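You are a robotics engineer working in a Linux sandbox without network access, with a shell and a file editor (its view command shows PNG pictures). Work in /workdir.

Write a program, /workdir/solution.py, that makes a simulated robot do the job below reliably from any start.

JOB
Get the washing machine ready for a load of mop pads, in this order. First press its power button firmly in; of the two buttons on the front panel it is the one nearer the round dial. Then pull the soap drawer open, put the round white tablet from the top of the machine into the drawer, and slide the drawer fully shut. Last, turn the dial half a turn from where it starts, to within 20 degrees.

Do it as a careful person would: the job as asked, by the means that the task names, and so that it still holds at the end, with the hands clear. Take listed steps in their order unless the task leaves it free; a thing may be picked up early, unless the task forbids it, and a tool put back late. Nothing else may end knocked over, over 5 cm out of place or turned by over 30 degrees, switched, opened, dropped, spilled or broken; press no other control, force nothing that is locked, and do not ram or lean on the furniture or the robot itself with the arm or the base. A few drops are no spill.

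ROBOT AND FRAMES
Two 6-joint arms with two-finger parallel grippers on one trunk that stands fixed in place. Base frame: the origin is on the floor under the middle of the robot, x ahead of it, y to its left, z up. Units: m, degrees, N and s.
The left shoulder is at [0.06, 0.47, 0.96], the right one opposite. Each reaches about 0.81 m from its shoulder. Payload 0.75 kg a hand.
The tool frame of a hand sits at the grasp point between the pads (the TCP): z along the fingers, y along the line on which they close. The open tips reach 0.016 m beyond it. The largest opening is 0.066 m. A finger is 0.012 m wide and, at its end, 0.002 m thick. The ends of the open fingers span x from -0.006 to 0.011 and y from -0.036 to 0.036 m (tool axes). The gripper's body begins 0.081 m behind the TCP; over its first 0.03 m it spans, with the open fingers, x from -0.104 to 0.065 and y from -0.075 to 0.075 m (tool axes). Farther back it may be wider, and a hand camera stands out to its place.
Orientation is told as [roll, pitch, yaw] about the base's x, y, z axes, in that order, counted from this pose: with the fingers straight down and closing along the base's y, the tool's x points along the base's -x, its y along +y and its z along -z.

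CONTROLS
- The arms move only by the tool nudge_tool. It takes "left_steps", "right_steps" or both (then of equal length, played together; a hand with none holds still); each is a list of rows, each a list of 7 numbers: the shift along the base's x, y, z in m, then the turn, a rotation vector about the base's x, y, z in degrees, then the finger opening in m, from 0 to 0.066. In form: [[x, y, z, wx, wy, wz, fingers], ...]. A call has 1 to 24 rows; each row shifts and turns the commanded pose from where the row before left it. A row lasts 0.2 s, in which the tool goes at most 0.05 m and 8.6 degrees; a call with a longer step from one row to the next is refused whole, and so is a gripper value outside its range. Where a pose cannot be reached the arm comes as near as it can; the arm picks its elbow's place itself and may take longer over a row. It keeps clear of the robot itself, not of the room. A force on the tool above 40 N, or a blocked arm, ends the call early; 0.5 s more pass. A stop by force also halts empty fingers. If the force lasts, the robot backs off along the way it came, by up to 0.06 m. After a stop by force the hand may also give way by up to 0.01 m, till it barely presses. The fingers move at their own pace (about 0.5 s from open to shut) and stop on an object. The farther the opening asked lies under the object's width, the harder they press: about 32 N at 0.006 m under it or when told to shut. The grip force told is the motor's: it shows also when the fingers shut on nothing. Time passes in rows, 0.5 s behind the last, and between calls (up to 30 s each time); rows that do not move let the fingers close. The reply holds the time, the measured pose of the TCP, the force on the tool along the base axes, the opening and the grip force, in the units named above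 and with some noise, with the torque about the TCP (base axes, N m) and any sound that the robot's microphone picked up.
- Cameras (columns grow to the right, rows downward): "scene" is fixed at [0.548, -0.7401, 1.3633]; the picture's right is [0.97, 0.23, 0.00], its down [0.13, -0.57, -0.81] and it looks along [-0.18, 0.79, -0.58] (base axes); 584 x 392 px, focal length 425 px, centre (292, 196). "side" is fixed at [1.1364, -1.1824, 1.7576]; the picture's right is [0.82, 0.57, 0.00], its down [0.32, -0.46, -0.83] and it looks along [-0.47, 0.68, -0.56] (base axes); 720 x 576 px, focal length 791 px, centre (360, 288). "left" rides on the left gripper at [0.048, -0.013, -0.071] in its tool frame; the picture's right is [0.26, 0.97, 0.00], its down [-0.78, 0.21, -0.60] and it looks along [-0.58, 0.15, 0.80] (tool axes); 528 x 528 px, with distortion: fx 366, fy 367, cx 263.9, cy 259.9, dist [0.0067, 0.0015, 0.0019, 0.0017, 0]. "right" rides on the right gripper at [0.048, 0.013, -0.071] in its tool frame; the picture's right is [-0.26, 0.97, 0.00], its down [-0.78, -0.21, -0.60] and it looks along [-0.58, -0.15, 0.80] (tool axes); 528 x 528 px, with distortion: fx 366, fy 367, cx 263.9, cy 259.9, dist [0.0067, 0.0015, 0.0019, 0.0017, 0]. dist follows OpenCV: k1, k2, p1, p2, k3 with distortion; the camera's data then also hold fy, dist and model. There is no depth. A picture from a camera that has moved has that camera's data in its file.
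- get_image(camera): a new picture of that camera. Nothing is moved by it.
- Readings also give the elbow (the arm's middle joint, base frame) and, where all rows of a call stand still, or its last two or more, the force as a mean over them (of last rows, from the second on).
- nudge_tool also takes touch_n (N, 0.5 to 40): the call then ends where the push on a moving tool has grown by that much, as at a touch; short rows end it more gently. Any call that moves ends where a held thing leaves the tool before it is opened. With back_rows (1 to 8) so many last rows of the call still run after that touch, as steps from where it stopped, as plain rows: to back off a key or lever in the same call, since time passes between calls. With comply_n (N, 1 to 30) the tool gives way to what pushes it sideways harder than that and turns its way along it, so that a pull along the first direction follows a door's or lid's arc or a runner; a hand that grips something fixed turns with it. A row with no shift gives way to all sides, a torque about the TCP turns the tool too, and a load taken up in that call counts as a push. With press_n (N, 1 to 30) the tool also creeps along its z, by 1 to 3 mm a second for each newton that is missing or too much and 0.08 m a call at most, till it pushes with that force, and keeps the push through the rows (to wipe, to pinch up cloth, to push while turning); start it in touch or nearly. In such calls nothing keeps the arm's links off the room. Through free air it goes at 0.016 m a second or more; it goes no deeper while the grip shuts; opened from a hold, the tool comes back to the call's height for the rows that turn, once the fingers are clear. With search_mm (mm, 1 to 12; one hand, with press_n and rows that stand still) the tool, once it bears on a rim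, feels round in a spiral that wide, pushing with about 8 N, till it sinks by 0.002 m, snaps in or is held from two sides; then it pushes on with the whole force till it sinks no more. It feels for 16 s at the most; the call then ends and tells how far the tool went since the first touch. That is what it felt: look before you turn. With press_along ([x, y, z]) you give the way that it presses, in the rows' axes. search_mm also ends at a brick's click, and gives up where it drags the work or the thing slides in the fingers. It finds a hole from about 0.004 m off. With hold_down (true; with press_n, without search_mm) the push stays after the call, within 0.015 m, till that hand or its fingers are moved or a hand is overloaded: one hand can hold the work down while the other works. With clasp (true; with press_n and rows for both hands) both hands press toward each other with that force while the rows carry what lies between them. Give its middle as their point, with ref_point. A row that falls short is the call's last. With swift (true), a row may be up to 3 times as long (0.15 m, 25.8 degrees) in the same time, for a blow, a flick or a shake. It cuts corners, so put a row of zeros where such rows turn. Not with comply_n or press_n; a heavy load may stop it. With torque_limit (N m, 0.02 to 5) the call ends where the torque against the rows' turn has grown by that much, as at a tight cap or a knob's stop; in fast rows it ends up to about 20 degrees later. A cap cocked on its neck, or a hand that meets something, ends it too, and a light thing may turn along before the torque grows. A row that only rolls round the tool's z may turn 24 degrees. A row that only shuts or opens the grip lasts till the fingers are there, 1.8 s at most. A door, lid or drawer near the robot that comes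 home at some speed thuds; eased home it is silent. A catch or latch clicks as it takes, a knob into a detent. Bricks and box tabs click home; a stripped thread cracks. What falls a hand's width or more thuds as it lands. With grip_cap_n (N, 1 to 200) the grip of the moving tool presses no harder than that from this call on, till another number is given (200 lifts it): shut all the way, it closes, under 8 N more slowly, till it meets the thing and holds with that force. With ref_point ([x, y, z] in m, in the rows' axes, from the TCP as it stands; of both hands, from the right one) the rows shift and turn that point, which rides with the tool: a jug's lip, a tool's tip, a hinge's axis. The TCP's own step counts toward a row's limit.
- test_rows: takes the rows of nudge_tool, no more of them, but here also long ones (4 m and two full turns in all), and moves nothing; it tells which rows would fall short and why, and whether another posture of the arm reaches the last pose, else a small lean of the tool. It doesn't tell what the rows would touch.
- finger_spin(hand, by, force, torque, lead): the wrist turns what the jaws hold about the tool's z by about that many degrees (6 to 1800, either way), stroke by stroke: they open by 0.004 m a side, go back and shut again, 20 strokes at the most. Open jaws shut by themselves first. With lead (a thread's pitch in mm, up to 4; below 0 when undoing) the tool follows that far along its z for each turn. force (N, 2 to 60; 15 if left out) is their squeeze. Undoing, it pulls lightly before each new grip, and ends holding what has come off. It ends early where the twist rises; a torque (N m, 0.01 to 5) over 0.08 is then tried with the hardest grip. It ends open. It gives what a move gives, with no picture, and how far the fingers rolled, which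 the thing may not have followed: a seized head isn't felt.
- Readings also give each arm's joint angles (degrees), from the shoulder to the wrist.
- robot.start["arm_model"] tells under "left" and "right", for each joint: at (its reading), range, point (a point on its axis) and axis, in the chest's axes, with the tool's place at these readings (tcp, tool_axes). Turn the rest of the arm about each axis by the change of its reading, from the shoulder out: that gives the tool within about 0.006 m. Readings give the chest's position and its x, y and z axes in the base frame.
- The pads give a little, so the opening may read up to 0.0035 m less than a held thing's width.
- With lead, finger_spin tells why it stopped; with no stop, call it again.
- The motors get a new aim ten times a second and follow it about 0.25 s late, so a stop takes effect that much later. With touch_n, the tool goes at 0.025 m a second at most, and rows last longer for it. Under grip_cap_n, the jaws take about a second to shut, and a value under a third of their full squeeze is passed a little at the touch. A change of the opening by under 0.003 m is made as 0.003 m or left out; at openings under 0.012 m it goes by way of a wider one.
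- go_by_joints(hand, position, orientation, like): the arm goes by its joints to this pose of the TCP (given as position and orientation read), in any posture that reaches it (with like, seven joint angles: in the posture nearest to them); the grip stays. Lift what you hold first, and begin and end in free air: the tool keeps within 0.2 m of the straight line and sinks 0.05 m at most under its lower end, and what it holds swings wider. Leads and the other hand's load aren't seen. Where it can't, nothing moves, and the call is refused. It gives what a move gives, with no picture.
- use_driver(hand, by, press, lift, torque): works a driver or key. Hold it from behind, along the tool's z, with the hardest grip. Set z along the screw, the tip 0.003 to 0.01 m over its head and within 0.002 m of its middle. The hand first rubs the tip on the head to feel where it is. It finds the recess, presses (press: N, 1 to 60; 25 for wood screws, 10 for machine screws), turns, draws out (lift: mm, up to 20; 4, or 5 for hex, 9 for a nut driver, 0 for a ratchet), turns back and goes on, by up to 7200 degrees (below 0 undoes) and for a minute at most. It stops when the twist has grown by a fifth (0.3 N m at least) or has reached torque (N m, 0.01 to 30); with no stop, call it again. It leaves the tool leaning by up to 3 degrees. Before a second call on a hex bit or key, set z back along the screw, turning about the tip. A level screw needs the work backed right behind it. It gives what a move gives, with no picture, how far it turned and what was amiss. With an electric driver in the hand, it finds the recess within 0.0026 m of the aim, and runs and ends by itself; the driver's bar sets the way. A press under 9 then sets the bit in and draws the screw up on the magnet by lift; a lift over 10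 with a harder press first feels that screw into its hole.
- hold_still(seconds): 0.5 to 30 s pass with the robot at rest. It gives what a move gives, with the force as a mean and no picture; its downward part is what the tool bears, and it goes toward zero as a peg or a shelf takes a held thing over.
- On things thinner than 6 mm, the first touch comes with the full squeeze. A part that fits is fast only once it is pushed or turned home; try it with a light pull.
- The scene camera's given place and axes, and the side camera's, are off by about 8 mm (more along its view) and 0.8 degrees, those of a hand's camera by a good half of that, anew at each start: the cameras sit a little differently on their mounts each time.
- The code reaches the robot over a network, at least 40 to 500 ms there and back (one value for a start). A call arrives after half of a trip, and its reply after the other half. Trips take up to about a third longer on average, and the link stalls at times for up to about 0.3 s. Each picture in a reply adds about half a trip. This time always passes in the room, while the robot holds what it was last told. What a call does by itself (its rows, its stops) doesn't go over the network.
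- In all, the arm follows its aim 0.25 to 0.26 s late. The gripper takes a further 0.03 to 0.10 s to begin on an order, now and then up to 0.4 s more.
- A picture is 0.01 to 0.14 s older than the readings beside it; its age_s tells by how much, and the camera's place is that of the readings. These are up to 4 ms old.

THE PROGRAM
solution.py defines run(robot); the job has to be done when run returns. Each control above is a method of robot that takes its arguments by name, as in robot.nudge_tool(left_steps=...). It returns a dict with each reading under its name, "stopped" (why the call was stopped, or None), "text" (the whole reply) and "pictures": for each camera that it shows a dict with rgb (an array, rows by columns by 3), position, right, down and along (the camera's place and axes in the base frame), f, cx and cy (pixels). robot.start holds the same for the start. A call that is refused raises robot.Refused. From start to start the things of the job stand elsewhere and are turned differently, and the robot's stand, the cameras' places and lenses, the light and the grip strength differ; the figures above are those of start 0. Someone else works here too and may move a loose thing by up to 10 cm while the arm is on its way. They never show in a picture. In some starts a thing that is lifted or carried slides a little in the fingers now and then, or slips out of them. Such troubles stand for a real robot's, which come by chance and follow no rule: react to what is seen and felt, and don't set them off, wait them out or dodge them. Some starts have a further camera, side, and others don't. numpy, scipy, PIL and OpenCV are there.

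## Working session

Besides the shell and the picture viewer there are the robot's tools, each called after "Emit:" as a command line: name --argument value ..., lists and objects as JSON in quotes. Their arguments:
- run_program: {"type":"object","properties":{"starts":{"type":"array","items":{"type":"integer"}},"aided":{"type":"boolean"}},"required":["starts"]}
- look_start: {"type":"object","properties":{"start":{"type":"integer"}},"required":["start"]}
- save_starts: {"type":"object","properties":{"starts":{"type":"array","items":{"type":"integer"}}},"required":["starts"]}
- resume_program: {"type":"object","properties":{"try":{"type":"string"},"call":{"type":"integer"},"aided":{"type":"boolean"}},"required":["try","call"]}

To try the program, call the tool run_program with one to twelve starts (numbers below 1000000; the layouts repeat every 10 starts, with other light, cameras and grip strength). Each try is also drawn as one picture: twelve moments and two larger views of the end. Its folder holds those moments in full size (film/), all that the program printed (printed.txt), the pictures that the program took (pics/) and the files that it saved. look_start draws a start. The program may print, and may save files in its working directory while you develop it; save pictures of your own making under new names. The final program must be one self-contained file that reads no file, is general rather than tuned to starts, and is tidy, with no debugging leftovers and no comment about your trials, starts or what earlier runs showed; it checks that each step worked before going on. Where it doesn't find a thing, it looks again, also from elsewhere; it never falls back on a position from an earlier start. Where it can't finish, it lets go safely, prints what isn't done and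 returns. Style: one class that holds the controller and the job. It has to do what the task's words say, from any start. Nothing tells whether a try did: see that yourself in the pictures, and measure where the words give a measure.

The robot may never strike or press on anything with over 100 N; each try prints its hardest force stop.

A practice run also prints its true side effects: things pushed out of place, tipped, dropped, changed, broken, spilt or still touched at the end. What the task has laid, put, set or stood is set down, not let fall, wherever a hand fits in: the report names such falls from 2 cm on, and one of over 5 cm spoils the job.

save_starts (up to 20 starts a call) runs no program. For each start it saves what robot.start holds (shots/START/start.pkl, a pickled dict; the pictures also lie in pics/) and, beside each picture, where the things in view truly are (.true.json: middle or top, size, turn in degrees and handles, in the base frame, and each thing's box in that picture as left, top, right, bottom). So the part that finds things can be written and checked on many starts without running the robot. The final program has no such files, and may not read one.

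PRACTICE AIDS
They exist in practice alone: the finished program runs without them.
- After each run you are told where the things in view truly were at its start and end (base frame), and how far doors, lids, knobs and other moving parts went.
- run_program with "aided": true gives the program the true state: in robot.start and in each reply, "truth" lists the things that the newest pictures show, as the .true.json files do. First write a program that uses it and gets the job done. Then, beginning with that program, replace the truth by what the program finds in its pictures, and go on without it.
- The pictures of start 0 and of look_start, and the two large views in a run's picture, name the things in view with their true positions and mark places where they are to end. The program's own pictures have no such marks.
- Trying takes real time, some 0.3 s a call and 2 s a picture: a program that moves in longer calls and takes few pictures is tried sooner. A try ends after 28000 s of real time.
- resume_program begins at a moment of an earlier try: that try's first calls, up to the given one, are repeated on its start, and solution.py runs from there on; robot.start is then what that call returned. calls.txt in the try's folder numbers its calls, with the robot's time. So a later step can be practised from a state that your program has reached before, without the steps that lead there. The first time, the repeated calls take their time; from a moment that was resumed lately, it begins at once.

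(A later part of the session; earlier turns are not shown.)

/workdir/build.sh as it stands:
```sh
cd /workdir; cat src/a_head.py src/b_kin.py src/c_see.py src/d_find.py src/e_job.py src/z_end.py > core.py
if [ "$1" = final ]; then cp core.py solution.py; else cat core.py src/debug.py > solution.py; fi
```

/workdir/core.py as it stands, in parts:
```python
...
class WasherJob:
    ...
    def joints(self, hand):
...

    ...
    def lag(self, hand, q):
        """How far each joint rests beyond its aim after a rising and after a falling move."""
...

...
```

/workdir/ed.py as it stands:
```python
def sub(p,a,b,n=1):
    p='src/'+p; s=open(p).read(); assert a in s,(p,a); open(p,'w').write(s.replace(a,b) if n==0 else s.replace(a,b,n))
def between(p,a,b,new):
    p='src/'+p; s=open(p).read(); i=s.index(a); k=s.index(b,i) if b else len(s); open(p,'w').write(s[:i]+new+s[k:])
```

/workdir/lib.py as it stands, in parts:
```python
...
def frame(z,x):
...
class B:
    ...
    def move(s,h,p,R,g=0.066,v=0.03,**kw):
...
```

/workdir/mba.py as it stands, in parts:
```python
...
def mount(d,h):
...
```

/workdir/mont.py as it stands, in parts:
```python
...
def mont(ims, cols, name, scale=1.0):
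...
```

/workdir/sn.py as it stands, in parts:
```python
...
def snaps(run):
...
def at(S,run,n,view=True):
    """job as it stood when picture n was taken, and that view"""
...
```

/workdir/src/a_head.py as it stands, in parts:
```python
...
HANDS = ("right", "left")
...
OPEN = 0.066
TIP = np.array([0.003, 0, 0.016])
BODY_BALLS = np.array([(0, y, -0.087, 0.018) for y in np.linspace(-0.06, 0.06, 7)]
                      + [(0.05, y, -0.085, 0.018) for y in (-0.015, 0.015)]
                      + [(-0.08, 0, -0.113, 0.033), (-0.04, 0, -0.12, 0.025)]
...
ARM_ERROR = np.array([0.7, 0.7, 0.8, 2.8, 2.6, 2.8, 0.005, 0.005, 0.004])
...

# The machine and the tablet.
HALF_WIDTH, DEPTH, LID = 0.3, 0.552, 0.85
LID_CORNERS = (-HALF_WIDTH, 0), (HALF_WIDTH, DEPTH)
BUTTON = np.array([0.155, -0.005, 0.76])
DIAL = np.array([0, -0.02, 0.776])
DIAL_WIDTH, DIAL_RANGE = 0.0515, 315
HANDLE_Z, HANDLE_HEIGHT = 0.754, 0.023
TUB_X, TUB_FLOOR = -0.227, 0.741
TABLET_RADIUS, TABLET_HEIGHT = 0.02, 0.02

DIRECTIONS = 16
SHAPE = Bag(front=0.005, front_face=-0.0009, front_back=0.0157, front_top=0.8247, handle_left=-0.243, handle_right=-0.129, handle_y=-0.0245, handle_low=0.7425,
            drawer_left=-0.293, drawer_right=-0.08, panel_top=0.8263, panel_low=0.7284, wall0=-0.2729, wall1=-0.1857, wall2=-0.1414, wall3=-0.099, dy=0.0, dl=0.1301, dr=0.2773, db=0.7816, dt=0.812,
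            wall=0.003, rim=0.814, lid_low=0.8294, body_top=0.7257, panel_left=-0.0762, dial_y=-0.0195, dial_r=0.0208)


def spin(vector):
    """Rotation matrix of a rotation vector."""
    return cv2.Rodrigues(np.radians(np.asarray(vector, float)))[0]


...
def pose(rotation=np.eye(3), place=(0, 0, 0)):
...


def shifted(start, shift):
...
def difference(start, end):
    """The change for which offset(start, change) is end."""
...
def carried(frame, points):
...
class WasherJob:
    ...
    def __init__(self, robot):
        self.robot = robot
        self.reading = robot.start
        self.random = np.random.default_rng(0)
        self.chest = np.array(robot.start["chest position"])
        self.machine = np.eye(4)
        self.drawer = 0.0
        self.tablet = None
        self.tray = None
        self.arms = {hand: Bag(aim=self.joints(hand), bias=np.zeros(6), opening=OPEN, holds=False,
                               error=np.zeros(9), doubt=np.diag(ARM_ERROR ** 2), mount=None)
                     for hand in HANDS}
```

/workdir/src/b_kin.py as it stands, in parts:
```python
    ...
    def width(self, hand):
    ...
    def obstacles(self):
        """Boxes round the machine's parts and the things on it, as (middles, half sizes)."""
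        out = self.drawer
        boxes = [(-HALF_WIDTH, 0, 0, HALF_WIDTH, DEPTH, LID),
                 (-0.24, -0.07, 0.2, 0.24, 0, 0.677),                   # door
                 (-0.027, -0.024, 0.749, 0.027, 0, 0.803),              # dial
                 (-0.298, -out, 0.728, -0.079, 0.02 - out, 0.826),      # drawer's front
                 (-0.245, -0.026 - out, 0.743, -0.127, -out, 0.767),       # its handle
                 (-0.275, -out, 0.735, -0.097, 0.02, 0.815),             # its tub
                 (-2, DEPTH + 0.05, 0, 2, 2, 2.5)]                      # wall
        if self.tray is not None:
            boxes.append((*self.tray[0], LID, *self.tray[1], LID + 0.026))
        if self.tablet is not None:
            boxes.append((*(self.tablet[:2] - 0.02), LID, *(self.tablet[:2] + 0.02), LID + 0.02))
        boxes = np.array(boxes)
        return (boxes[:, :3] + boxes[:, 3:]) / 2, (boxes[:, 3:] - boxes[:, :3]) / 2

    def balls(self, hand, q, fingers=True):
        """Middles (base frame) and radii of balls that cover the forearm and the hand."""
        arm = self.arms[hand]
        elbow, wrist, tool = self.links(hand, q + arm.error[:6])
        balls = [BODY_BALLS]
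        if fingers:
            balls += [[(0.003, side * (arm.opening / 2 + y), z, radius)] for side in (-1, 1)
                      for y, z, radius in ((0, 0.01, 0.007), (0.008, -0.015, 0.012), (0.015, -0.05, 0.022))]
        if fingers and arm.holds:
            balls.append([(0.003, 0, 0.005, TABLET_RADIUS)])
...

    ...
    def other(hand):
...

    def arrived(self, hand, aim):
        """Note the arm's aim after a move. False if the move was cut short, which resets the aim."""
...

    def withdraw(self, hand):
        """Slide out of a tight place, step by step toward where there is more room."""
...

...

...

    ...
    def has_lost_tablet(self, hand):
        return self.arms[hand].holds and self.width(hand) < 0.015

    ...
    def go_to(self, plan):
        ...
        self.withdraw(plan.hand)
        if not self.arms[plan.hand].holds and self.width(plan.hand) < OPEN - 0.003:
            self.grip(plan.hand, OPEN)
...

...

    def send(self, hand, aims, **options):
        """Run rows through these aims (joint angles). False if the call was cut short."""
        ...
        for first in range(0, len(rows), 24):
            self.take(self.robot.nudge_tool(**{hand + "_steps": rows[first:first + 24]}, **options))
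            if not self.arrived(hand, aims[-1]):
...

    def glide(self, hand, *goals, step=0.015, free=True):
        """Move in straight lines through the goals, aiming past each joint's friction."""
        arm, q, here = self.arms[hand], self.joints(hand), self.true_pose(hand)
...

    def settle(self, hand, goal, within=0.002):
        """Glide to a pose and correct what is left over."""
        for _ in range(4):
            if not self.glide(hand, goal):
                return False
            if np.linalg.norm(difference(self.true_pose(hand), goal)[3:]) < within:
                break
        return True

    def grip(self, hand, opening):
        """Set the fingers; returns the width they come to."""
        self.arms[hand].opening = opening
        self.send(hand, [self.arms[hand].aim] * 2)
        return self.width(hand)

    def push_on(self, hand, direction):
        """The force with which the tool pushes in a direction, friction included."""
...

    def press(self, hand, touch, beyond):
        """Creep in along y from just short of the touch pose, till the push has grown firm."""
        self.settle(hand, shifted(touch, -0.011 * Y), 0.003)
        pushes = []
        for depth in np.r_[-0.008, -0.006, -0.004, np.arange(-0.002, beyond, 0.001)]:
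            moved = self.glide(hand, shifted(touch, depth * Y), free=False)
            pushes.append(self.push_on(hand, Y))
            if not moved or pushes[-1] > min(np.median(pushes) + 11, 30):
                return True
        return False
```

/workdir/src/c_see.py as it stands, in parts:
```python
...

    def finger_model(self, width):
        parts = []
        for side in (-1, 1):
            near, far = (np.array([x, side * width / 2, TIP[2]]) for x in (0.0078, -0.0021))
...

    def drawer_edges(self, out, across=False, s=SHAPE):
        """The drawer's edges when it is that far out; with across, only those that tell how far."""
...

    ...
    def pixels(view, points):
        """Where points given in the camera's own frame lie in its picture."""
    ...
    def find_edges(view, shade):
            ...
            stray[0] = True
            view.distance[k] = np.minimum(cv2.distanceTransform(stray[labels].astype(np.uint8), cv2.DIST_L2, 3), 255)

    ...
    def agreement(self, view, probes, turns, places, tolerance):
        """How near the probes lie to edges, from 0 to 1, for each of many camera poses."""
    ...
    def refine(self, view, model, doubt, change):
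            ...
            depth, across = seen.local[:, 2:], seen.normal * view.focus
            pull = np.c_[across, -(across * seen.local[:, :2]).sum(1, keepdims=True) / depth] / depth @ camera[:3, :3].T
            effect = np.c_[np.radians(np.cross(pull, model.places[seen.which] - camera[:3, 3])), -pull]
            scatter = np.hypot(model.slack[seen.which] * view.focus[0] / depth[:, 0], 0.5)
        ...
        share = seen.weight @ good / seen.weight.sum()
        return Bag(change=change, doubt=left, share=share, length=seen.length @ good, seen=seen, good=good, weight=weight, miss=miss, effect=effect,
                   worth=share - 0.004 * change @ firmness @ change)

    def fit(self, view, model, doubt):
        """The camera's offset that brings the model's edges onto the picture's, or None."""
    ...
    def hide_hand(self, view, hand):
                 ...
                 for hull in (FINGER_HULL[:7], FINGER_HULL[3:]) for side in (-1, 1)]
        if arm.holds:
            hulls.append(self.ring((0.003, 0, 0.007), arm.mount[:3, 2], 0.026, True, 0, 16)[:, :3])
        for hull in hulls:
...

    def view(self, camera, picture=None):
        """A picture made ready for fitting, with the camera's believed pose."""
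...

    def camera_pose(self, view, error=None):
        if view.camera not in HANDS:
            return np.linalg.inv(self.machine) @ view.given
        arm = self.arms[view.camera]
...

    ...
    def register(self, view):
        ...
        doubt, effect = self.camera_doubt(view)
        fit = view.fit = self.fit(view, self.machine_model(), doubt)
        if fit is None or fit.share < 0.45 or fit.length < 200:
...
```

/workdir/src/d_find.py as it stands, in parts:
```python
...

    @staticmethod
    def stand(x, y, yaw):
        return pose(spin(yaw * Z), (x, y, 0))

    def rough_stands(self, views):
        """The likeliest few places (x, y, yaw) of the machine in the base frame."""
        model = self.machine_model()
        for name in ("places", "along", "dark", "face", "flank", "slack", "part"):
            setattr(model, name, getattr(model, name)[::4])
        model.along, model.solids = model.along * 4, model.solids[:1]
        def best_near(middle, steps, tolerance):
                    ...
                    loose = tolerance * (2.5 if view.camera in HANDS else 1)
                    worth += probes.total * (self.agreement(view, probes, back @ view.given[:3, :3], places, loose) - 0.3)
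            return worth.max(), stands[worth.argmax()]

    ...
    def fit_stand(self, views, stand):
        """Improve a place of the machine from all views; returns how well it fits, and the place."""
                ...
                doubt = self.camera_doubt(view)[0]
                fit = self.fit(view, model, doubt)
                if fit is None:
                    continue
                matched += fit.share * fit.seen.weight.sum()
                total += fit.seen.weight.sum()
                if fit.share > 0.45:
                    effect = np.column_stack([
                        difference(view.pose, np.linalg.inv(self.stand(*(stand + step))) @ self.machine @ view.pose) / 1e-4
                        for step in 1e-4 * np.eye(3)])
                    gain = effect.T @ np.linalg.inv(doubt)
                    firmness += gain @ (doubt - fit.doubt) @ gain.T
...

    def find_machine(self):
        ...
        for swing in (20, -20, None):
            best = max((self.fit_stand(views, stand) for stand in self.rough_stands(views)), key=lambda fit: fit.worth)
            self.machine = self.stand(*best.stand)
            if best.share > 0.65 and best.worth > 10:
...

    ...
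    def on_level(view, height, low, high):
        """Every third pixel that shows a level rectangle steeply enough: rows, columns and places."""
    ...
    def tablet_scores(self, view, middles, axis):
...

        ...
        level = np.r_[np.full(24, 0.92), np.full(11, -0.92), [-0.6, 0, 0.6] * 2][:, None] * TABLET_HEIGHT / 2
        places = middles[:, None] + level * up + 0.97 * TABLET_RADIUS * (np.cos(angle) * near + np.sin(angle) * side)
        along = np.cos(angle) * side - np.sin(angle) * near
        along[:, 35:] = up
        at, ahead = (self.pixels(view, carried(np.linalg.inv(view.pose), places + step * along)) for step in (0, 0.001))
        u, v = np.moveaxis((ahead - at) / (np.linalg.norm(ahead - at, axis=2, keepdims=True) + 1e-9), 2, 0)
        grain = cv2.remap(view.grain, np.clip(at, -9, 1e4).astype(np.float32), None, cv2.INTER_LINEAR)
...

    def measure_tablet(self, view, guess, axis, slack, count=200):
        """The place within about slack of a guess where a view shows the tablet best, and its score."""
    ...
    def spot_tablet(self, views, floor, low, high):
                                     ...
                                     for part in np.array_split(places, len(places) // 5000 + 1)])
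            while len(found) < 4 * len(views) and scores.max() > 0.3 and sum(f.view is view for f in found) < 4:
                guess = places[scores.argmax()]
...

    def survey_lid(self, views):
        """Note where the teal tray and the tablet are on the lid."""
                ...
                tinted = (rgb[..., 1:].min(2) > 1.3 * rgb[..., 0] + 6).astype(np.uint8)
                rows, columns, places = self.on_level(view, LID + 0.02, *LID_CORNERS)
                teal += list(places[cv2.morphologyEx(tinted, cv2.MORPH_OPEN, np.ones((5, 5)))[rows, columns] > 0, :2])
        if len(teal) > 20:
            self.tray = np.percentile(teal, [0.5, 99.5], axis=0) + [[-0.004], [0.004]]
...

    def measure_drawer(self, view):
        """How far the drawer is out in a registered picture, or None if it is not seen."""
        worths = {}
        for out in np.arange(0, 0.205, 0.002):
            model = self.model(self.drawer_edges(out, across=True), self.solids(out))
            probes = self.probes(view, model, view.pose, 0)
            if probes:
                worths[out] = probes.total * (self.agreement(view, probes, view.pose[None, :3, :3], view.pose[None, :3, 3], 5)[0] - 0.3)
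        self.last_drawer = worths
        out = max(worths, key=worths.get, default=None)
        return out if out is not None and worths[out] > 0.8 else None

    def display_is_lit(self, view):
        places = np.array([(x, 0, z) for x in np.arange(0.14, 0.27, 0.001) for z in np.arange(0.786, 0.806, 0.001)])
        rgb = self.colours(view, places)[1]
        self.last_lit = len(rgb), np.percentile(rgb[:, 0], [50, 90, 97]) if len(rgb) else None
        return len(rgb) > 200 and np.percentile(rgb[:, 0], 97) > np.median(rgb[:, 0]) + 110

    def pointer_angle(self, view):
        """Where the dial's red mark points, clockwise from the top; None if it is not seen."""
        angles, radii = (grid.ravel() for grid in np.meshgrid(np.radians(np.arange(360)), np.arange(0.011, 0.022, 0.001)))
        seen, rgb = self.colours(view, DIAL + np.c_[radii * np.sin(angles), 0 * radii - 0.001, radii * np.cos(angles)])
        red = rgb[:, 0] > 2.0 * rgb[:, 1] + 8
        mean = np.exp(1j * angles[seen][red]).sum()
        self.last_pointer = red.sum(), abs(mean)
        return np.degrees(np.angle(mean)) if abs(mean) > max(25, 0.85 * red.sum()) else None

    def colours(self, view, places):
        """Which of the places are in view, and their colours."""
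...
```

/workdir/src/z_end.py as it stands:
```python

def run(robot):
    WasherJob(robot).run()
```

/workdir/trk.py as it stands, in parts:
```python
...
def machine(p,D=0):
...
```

```bash
cd /workdir; cat > raw.py <<'E'
import sys,cv2,numpy as np
from sn import snaps
from mont import mont
# raw.py cols scale run:n ...
ims=[]
for a in sys.argv[3:]:
    run,n=a.split(':'); p=snaps(run)[int(n)]['picture']
    i=cv2.imdecode(np.frombuffer(p['rgb'],np.uint8),1)
    ims.append(cv2.resize(i,None,fx=528/i.shape[1],fy=528/i.shape[1]))
mont(ims,int(sys.argv[1]),'pics/m.png',float(sys.argv[2]))
E
grep -n "spot_tablet((view[0-9]*), 0.7410" runs/011*/log.txt | cut -c1-200; python3 raw.py 3 0.8 011_start8:20 011_start3:18 011_start2:18 011_start8:3 011_start3:3 011_start8:15
```

```text
runs/011_start1/log.txt:136:    spot_tablet((view16), 0.7410, [-0.262 -0.158], [-0.192 -0.018]) -> None [('right', 0.34, array([-249.2, -144.6,  751.3]))]
runs/011_start1/log.txt:143:    spot_tablet((view17), 0.7410, [-0.262 -0.158], [-0.192 -0.018]) -> None []
runs/011_start1/log.txt:212:    spot_tablet((view28), 0.7410, [-0.262 -0.158], [-0.192 -0.018]) -> [-0.229 -0.094  0.752] [('right', 1.41, array([-229.2,  -94.4,  751.7])), ('right', 0.35, array([-251
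runs/011_start2/log.txt:137:    spot_tablet((view18), 0.7410, [-0.262 -0.158], [-0.192 -0.018]) -> [-0.22  -0.091  0.752] [('right', 1.37, array([-220.2,  -91.1,  752.4]))]
runs/011_start3/log.txt:143:    spot_tablet((view18), 0.7410, [-0.262 -0.158], [-0.192 -0.018]) -> [-0.227 -0.095  0.751] [('right', 1.41, array([-227.1,  -95.1,  751.5])), ('right', 0.44, array([-250
runs/011_start4/log.txt:139:    spot_tablet((view18), 0.7410, [-0.262 -0.158], [-0.192 -0.018]) -> [-0.223 -0.095  0.753] [('right', 1.37, array([-222.8,  -95.3,  752.6])), ('right', 0.37, array([-248
runs/011_start5/log.txt:140:    spot_tablet((view18), 0.7410, [-0.262 -0.158], [-0.192 -0.018]) -> [-0.225 -0.097  0.752] [('left', 1.39, array([-225. ,  -96.9,  752.2])), ('left', 0.6, array([-255.7,
runs/011_start7/log.txt:140:    spot_tablet((view18), 0.7410, [-0.262 -0.158], [-0.192 -0.018]) -> [-0.226 -0.1    0.752] [('left', 1.42, array([-226.3,  -99.6,  751.8])), ('left', 0.45, array([-243.4
runs/011_start8/log.txt:161:    spot_tablet((view20), 0.7410, [-0.262 -0.156], [-0.192 -0.016]) -> [-0.221 -0.095  0.751] [('left', 1.38, array([-220.6,  -94.9,  751.1])), ('left', 0.34, array([-205. 
```

View /workdir/pics/m.png

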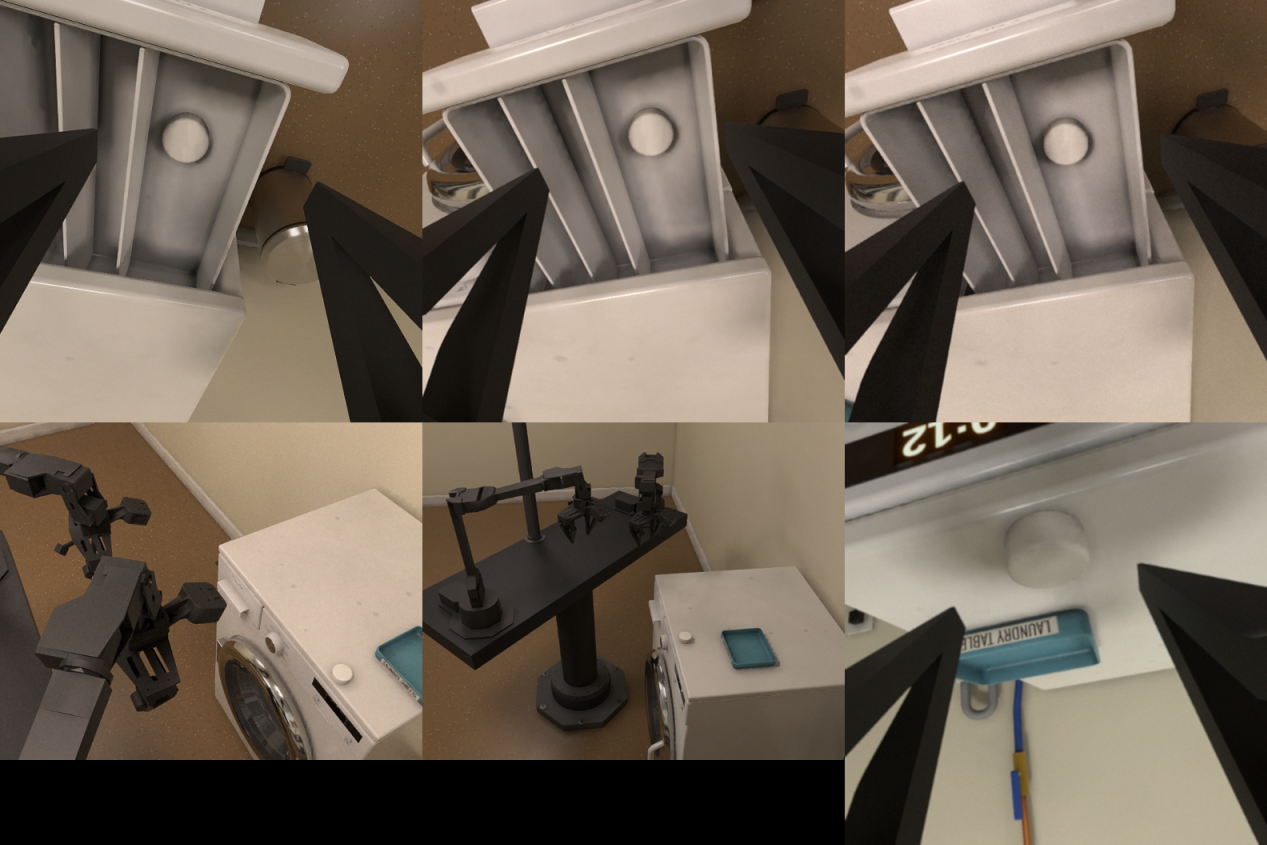

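```bash
cd /workdir; python3 - <<'E'
from sn import *
import core as S
for n in (18,19):
    j=at(S,'011_start8',n,False); print(j.joints('left'), j.arms['left'].aim, j.arms['left'].bias, j.arms['left'].error)
    print(j.lag('left',j.joints('left')))
E
sed -n 86,92p runs/011_start8/calls.txt | cut -c1-300; grep -h "display_is_lit" runs/01*/log.txt; cat t_plan.py fake.py
```

```text
[ 27.3  54.6  41.    7.5  80.3 -59. ] [ 27.089  51.422  41.418   7.574  79.901 -59.174] [0. 0. 0. 0. 0. 0.] [-0.072  0.007  0.511 -0.395  2.085 -4.443 -0.001  0.001  0.003]
(array([-0.16 ,  0.363,  0.   , -0.14 , -0.1  , -0.08 ]), array([0.15 , 3.005, 0.78 , 0.   , 0.34 , 0.1  ]))
[ 27.6  53.5  47.6   7.8  72.9 -59.3] [ 27.611  50.425  47.581   8.228  72.684 -59.575] [ 0.074  0.047  0.009 -0.144 -0.062  0.088] [-0.21   0.075  0.488 -0.731  1.852 -4.88   0.     0.001  0.003]
(array([-0.086,  0.407,  0.009, -0.284, -0.162,  0.008]), array([ 0.224,  3.028,  0.789, -0.144,  0.278,  0.188]))
86 129.4 s go_by_joints
87 131.2 s go_by_joints
88 133.1 s go_by_joints
89 134.9 s go_by_joints
90 137.6 s go_by_joints
91 137.7 s get_image
92 139.4 s nudge_tool
  display_is_lit(view6) -> True (2730, array([ 31. , 247.1, 255. ]))
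  display_is_lit(view6) -> True (2730, array([ 27. , 239.1, 255. ]))
  display_is_lit(view6) -> True (2730, array([ 26. , 238.1, 247. ]))
  display_is_lit(view6) -> True (2730, array([ 38., 236., 255.]))
  display_is_lit(view6) -> True (2730, array([ 26., 247., 255.]))
  display_is_lit(view6) -> True (2730, array([ 31. , 227.1, 255. ]))
  display_is_lit(view6) -> True (2730, array([ 30., 248., 255.]))
  display_is_lit(view6) -> True (2730, array([ 30., 235., 255.]))
  display_is_lit(view6) -> True (2730, array([ 28. , 219.1, 249. ]))
  display_is_lit(view6) -> True (2730, array([ 31., 248., 255.]))
  display_is_lit(view6) -> True (2730, array([ 35., 221., 248.]))
import core as S, time, sys, numpy as np
from fake import *
def ang(T):
    z=T[:3,2]; yaw=np.degrees(np.arctan2(-z[0],z[1])); pitch=np.degrees(-np.arcsin(z[2])); 
    return 'yaw%4.0f pitch%3.0f roll%4.0f p%s'%(yaw,pitch,S.spin_of(S.attitude(yaw,pitch,0).T@T[:3,:3])[2],T[:3,3].round(3))
def show(n,p,k,t):
    print('  ',n,'NONE' if p is None else '%s b%d ease %.2f worth %.2f %s q%s %s %.1fs'%(p.hand,p.bend,p.ease,p.worth,ang(p.path[k]),p.q[k].round(0),{a:b for a,b in vars(p).items() if a in('out','stroke')},time.time()-t))
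def tr(n,f,k):
    t=time.time()
    try: p=f()
    except RuntimeError as e: p=None
    show(n,p,k,t); return p
if __name__=='__main__':
  for s in map(int,sys.argv[1:]):
    j=job(S,s); T=truth(s); print(s)
    j.tablet=S.carried(np.linalg.inv(j.machine),np.array(T['laundry tablet']['centre']))
    if s in(0,2,8):
        tr('power',j.plan_power,2); p=tr('pull',j.plan_pull,2); tr('dial',lambda:j.plan_stroke(180),2); j.drawer=p.out; tr('push',j.plan_push,2)
    else: j.drawer=0.18
    p=tr('pick',j.plan_tablet,2); held=j.held_pose(p.path[2],j.tablet)
    q=tr('place',lambda:j.plan_place(p.hand,held),3)
    if q is None:
        j.arms[p.hand].held=held; t=time.time(); h=j.plan_handover(p.hand); print(h.worth,h.give_q,h.take_q,ang(h.give),time.time()-t)
        tr('place',lambda:j.plan_place(j.other(p.hand),S.pose(place=(0.003,0,0.009))),3)
import pickle,numpy as np
from types import SimpleNamespace as Bag
from tr import truth
np.set_printoptions(precision=3,suppress=True,linewidth=200)
def job(S,s,true=True):
    d=pickle.load(open(f'shots/{s}/start.pkl','rb')); j=S.WasherJob(Bag(start=d))
    if true:
        t=truth(s)['washing machine program dial']; n=np.round(np.array(t['axis'])); n/=np.linalg.norm(n)
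        j.machine=S.pose(np.column_stack([np.cross(n,S.Z),n,S.Z]),[t['pivot'][0],t['pivot'][1],0])
    return j
```

```bash
cd /workdir; cp -r src src_v1; cat > e1.py <<'E'
from ed import *
between('a_head.py','# The machine and the tablet.','def spin(vector)','''# The machine and the tablet.
HALF_WIDTH, DEPTH, LID = 0.3, 0.552, 0.85
LID_CORNERS = (-HALF_WIDTH, 0), (HALF_WIDTH, DEPTH)
LID_LOW, BODY_TOP = 0.8294, 0.7257
PANEL_Y, PANEL_LEFT, PANEL_LOW, PANEL_TOP = 0.005, -0.0762, 0.7284, 0.8263
DISPLAY = np.array([(0.1301, 0, 0.7816), (0.2773, 0, 0.7816), (0.2773, 0, 0.812), (0.1301, 0, 0.812)])
BUTTON = np.array([0.155, -0.005, 0.76])
DIAL = np.array([0, -0.02, 0.776])
DIAL_WIDTH, DIAL_CAP_RADIUS, DIAL_RANGE = 0.0515, 0.0208, 315
DRAWER_X, DRAWER_Y, DRAWER_TOP = (-0.293, -0.08), (-0.0009, 0.0157), 0.8247
HANDLE_X, HANDLE_Y, HANDLE_Z, HANDLE_HEIGHT = (-0.243, -0.129), -0.0245, 0.754, 0.023
TUB_WALLS, TUB_RIM = (-0.2729, -0.1857, -0.1414, -0.099), 0.814
TUB_X, TUB_FLOOR = -0.227, 0.741
TABLET_RADIUS, TABLET_HEIGHT = 0.02, 0.02

DIRECTIONS = 16  # edges in pictures are sorted into so many directions


''')
sub('a_head.py','''TIP = np.array([0.003, 0, 0.016])
''','''TIP = np.array([0.003, 0, 0.016])
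PADS = np.array([0.003, 0, 0.009])
''')
sub('a_head.py','''        self.machine = np.eye(4)
        self.drawer = 0.0
        self.tablet = None
        self.tray = None
        self.arms = {hand: Bag(aim=self.joints(hand), bias=np.zeros(6), opening=OPEN, holds=False,
                               error=np.zeros(9), doubt=np.diag(ARM_ERROR ** 2), mount=None)
                     for hand in HANDS}
''','''        self.machine = np.eye(4)  # its pose in the base frame
        self.drawer = 0.0         # how far it is out
        self.tablet = None        # its middle, while it is known to lie on the lid
        self.tray = None          # its low and high corner
        self.arms = {hand: Bag(aim=self.joints(hand), bias=np.zeros(6), opening=OPEN, held=None,
                               error=np.zeros(9), doubt=np.diag(ARM_ERROR ** 2), mount=None, given_mount=None)
                     for hand in HANDS}

''')

# ---- c_see
between('c_see.py','    def drawer_edges(','    @staticmethod\n    def pixels','''    def drawer_edges(self, out, across=False):
        """The drawer's edges when it is that far out; with across, only those that tell how far."""
        edge, low = self.edge, HANDLE_Z - HANDLE_HEIGHT / 2
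        parts = [edge(*((x, HANDLE_Y - out, low) for x in HANDLE_X), -Z, -Y)]
        if out < 0.015:
            parts += [edge(*((x, PANEL_Y - out, z) for x in DRAWER_X), dark, -Y, slack=0.0012)
                      for z, dark in ((PANEL_TOP, Z), (PANEL_LOW, -Z))]
            return parts + [edge(*((DRAWER_X[1], PANEL_Y - out, z) for z in (0.733, 0.821)), X, -Y)]
        parts += [edge(*((x, y - out, DRAWER_TOP) for x in DRAWER_X), dark, Z) for y, dark in zip(DRAWER_Y, (-Y, Y))]
        for wall, side in product(() if across else TUB_WALLS, (-1, 1)):
            ends = ((wall + side * 0.0015, y, TUB_RIM) for y in (0.03 - out, min(-0.001, 0.17 - out)))
            parts.append(edge(*ends, side * X, Z))
        return parts

    @staticmethod
    def solids(out):
        """Boxes just inside the body, door, dial and the drawer's front, tub and handle."""
        return [(-0.297, 0.009, 0, 0.297, 0.549, 0.847),
                (-0.19, -0.045, 0.32, 0.19, 0, 0.57), (-0.12, -0.045, 0.25, 0.12, 0, 0.635),
                (-0.02, -0.018, 0.756, 0.02, 0, 0.796),
                (-0.294, 0.007 - out, 0.732, -0.083, 0.014 - out, 0.822),
                (-0.271, 0.006 - out, 0.74, -0.101, 0.02, 0.809),
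                (-0.241, -0.022 - out, 0.748, -0.131, 0.006 - out, 0.763)]

    def machine_model(self):
        """The edges of the display, lid, body, panel, door, dial and drawer."""
        edge, half, parts = self.edge, HALF_WIDTH, []
        lid = [(x, y, LID) for x, y in ((-0.2988, 0.0068), (0.2988, 0.0068), (0.2988, DEPTH), (-0.2988, DEPTH))]
        for k, outward in enumerate((-Y, X, Y, -X)):
            parts.append(edge(DISPLAY[k - 4], DISPLAY[k - 3], (Z, -X, -Z, X)[k], -Y, slack=0.0004, spacing=0.002))
            parts.append(edge(lid[k - 4], lid[k - 3], outward + Z, outward, Z, slack=0.0015))
        for side in (-1, 1):
            x, flank = side * half, side * X
            parts += [edge((x, 0.0015, 0.03), (x, 0.0015, 0.72), flank - Y, -Y, flank, 0.0015, 0.006),
                      edge((x, DEPTH, 0.03), (x, DEPTH, 0.82), flank + Y, Y, flank, 0.003, 0.016),
                      edge((x, 0, 0.022), (x, DEPTH, 0.022), -Z, flank, slack=0.004, spacing=0.016)]
        parts.append(edge((-half, 0, 0.022), (half, 0, 0.022), -Z, -Y, slack=0.004, spacing=0.016))
        left = -0.29 if self.drawer < 0.015 else -0.07
        for start, y, z, dark in ((-0.07, PANEL_Y, PANEL_TOP, Z), (-0.07, PANEL_Y, PANEL_LOW, -Z),
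                                  (left, 0.0068, LID_LOW, -Z), (left, 0.0015, BODY_TOP, Z)):
            parts.append(edge((start, y, z), (0.29, y, z), dark, -Y, slack=0.0012))
        parts += [edge((PANEL_LEFT, PANEL_Y, 0.733), (PANEL_LEFT, PANEL_Y, 0.821), -X, -Y),
                  self.ring((0, 0.0026, 0.4432), -Y, 0.23, 0.001, 240, lean=0.7),
                  self.ring(DIAL + 0.0005 * Y, -Y, DIAL_CAP_RADIUS, 0.0005, 50)]
        return self.model(parts + self.drawer_edges(self.drawer), self.solids(self.drawer))

''')
between('c_see.py','    @staticmethod\n    def ring(','    @staticmethod\n    def model(','''    @staticmethod
    def ring(middle, face, radius, slack, count, lean=0.0):
        """Points along a round edge that is darker inside; with lean, its face slopes outward."""
        first = np.cross(face, [0.6, 0.48, 0.64])
        out = np.array([spin(face * 360 * k / count) @ first for k in range(count)]) / np.linalg.norm(first)
        return np.c_[middle + radius * out, np.cross(face, out) * 2 * np.pi * radius / count,
                     -out, (1 - lean) * face + lean * out, 0 * out, np.full(count, slack)]

''')
sub('c_see.py','''        if arm.holds:
            hulls.append(self.ring((0.003, 0, 0.007), arm.mount[:3, 2], 0.026, True, 0, 16)[:, :3])''','''        if arm.held is not None:
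            hulls.append(self.ring((0.003, 0, 0.007), arm.mount[:3, 2], 0.026, 0, 16)[:, :3])''')
sub('c_see.py','''share=share, length=seen.length @ good, seen=seen, good=good, weight=weight, miss=miss, effect=effect,
''','''share=share, length=seen.length @ good, amount=seen.weight.sum(),
''')
sub('c_see.py','fit = view.fit = self.fit','fit = self.fit')
sub('c_see.py','''            view.distance[k] = np.minimum(cv2.distanceTransform(stray[labels].astype(np.uint8), cv2.DIST_L2, 3), 255)''',
'''            view.distance[k] = cv2.distanceTransform(stray[labels].astype(np.uint8), cv2.DIST_L2, 3).clip(0, 255)''')
sub('c_see.py','''            pull = np.c_[across, -(across * seen.local[:, :2]).sum(1, keepdims=True) / depth] / depth @ camera[:3, :3].T
''','''            inward = (across * seen.local[:, :2]).sum(1, keepdims=True) / depth
            pull = np.c_[across, -inward] / depth @ camera[:3, :3].T
''')
sub('c_see.py','''    def camera_pose(self, view, error=None):
''','''    def camera_pose(self, view, error=None):
        """Where a view's camera is believed to be."""
''')
sub('c_see.py','''    def finger_model(self, width):
''','''    def finger_model(self, width):
        """The outline of the fingers' ends, in the tool's frame."""
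''')
open('src/c_see.py','a').write('\n')

# ---- d_find
sub('d_find.py','''                    worth += probes.total * (self.agreement(view, probes, back @ view.given[:3, :3], places, loose) - 0.3)
''','''                    nearness = self.agreement(view, probes, back @ view.given[:3, :3], places, loose)
                    worth += probes.total * (nearness - 0.3)
''')
sub('d_find.py','''                matched += fit.share * fit.seen.weight.sum()
                total += fit.seen.weight.sum()
                if fit.share > 0.45:
                    effect = np.column_stack([
                        difference(view.pose, np.linalg.inv(self.stand(*(stand + step))) @ self.machine @ view.pose) / 1e-4
                        for step in 1e-4 * np.eye(3)])
''','''                matched += fit.share * fit.amount
                total += fit.amount
                if fit.share > 0.45:
                    moved = [np.linalg.inv(self.stand(*(stand + step))) @ self.machine for step in 1e-4 * np.eye(3)]
                    effect = np.column_stack([difference(view.pose, move @ view.pose) / 1e-4 for move in moved])
''')
sub('d_find.py','''            best = max((self.fit_stand(views, stand) for stand in self.rough_stands(views)), key=lambda fit: fit.worth)
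''','''            fits = [self.fit_stand(views, stand) for stand in self.rough_stands(views)]
            best = max(fits, key=lambda fit: fit.worth)
''')
sub('d_find.py','''        at, ahead = (self.pixels(view, carried(np.linalg.inv(view.pose), places + step * along)) for step in (0, 0.001))
''','''        to_camera = np.linalg.inv(view.pose)
        at, ahead = (self.pixels(view, carried(to_camera, places + step * along)) for step in (0, 0.001))
''')
sub('d_find.py','''        places = middles[:, None] + level * up + 0.97 * TABLET_RADIUS * (np.cos(angle) * near + np.sin(angle) * side)
''','''        outward = np.cos(angle) * near + np.sin(angle) * side
        places = middles[:, None] + level * up + 0.97 * TABLET_RADIUS * outward
''')
between('d_find.py','            while len(found) < 4','    def survey_lid','''            for _ in range(4):
                if scores.max() < 0.3:
                    break
                guess = places[scores.argmax()]
                found.append(self.measure_tablet(view, guess, Z, np.full(3, 0.003)))
                scores[np.linalg.norm(places - guess, axis=1) < 0.03] = 0
        found = [one for one in found if one.score > 0.55]
        groups = [[other for other in found if np.linalg.norm(other.middle - one.middle) < 0.022] for one in found]
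        group = max(groups, key=lambda group: sum(one.score - 0.55 for one in group), default=[])
        if sum(one.score - 0.55 for one in group) < 0.22:
            return None
        return max(group, key=lambda one: one.score / np.linalg.norm(one.view.pose[:3, 3] - one.middle)).middle

''')
sub('d_find.py','''                rows, columns, places = self.on_level(view, LID + 0.02, *LID_CORNERS)
                teal += list(places[cv2.morphologyEx(tinted, cv2.MORPH_OPEN, np.ones((5, 5)))[rows, columns] > 0, :2])
''','''                tinted = cv2.morphologyEx(tinted, cv2.MORPH_OPEN, np.ones((5, 5)))
                rows, columns, places = self.on_level(view, LID + 0.02, *LID_CORNERS)
                teal += list(places[tinted[rows, columns] > 0, :2])
''')
between('d_find.py','    def measure_drawer','    def colours','''    def measure_drawer(self, view):
        """How far the drawer is out in a registered picture, or None if it is not seen."""
        best, needed = None, 0.8
        for out in np.arange(0, 0.205, 0.002):
            model = self.model(self.drawer_edges(out, across=True), self.solids(out))
            probes = self.probes(view, model, view.pose, 0)
            if probes:
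                nearness = self.agreement(view, probes, view.pose[None, :3, :3], view.pose[None, :3, 3], 5)[0]
                if probes.total * (nearness - 0.3) > needed:
                    best, needed = out, probes.total * (nearness - 0.3)
        return best

    def display_is_lit(self, view):
        places = np.array([(x, 0, z) for x in np.arange(0.14, 0.27, 0.001) for z in np.arange(0.786, 0.806, 0.001)])
        red = self.colours(view, places)[1][:, 0]
        return len(red) > 200 and np.percentile(red, 97) > np.median(red) + 110

    def pointer_angle(self, view):
        """Where the dial's red mark points, clockwise from the top; None if it is not seen."""
        angles, radii = np.array(list(product(np.radians(np.arange(360)), np.arange(0.011, 0.022, 0.001)))).T
        places = DIAL - 0.001 * Y + radii[:, None] * np.c_[np.sin(angles), 0 * angles, np.cos(angles)]
        seen, rgb = self.colours(view, places)
        red = rgb[:, 0] > 2 * rgb[:, 1] + 8
        mean = np.exp(1j * angles[seen][red]).sum()
        return np.degrees(np.angle(mean)) if abs(mean) > max(25, 0.85 * red.sum()) else None

''')
open('src/d_find.py','a').write('\n')

# ---- b_kin
sub('b_kin.py','''                 (-0.245, -0.026 - out, 0.743, -0.127, -out, 0.767),       # its handle
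                 (-0.275, -out, 0.735, -0.097, 0.02, 0.815),             # its tub
''','''                 (-0.245, -0.026 - out, 0.743, -0.127, -out, 0.767),    # its handle
                 (-0.275, -out, 0.735, -0.097, 0.02, 0.815),            # its tub
''')
sub('b_kin.py','if fingers and arm.holds:','if fingers and arm.held is not None:')
sub('b_kin.py','return self.arms[hand].holds and self.width','return self.arms[hand].held is not None and self.width')
sub('b_kin.py','if not self.arms[plan.hand].holds and self.width','if self.arms[plan.hand].held is None and self.width')
sub('b_kin.py','def send(self, hand, aims, **options):','def send(self, hand, aims):')
sub('b_kin.py','rows[first:first + 24]}, **options))','rows[first:first + 24]}))')
sub('b_kin.py','''        """Move in straight lines through the goals, aiming past each joint's friction."""''',
'''        """Move in straight lines through the goals, aiming past each joint's friction. False if cut short.

        A move that is free of contact also teaches the arm's bias.
        """''')
between('b_kin.py','    def grip(self','    def push_on','''    def back_off(self, hand, *goals):
        """Glide away from a touch, again if the force that is left of it stops the arm."""
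        for goal in goals:
            for _ in range(3):
                if self.glide(hand, goal, step=0.01):
                    break

    def grip(self, hand, opening):
        """Set the fingers, again if that is cut short; returns the width they come to."""
        self.arms[hand].opening = opening
        for _ in range(3):
            if self.send(hand, [self.arms[hand].aim] * 2):
                break
        return self.width(hand)

    def let_go(self, hand, opening):
        """Take the strain off the arm, so that it does not spring, and open the fingers."""
        self.send(hand, [self.resting_aim(hand)])
        self.arms[hand].held = None
        self.grip(hand, opening)

''')
between('b_kin.py','    def arrived(self','    def withdraw','''    def resting_aim(self, hand):
        """The aim with which the arm stays where it is, pushing nowhere."""
        q = self.joints(hand)
        return q - np.mean(self.lag(hand, q), axis=0)

    def arrived(self, hand, aim):
        """Note the arm's aim after a move. False if the move was cut short, which resets the aim."""
        short = self.reading["stopped"] or "out of reach" in self.reading["text"]
        self.arms[hand].aim = self.resting_aim(hand) if short else aim
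        return not short

''')
between('b_kin.py','    def push_on',None,'''    def press(self, hand, touch, beyond):
        """Creep in along y from just short of the touch pose, till the push is firmly above the friction."""
        self.settle(hand, shifted(touch, -0.011 * Y), 0.003)
        depth, pushes = -0.008, []
        while depth < beyond and self.glide(hand, shifted(touch, depth * Y), free=False):
            force = np.array(self.reading[hand + "_contact_force"])
            pushes.append(-force @ self.machine[:3, 1])
            rise = pushes[-1] - np.percentile(pushes[:7], 65)
            if rise > 9 or (rise > 5 and np.linalg.norm(force) > 32):
                return
            depth += 0.002 if depth < -0.003 else 0.001 if rise < 3 else 0.0006

''')
E
python3 e1.py; cat src/z_end.py | od -c | head
```

```text
0000000  \n   d   e   f       r   u   n   (   r   o   b   o   t   )   :
0000020  \n                   W   a   s   h   e   r   J   o   b   (   r
0000040   o   b   o   t   )   .   r   u   n   (   )  \n
0000054
```

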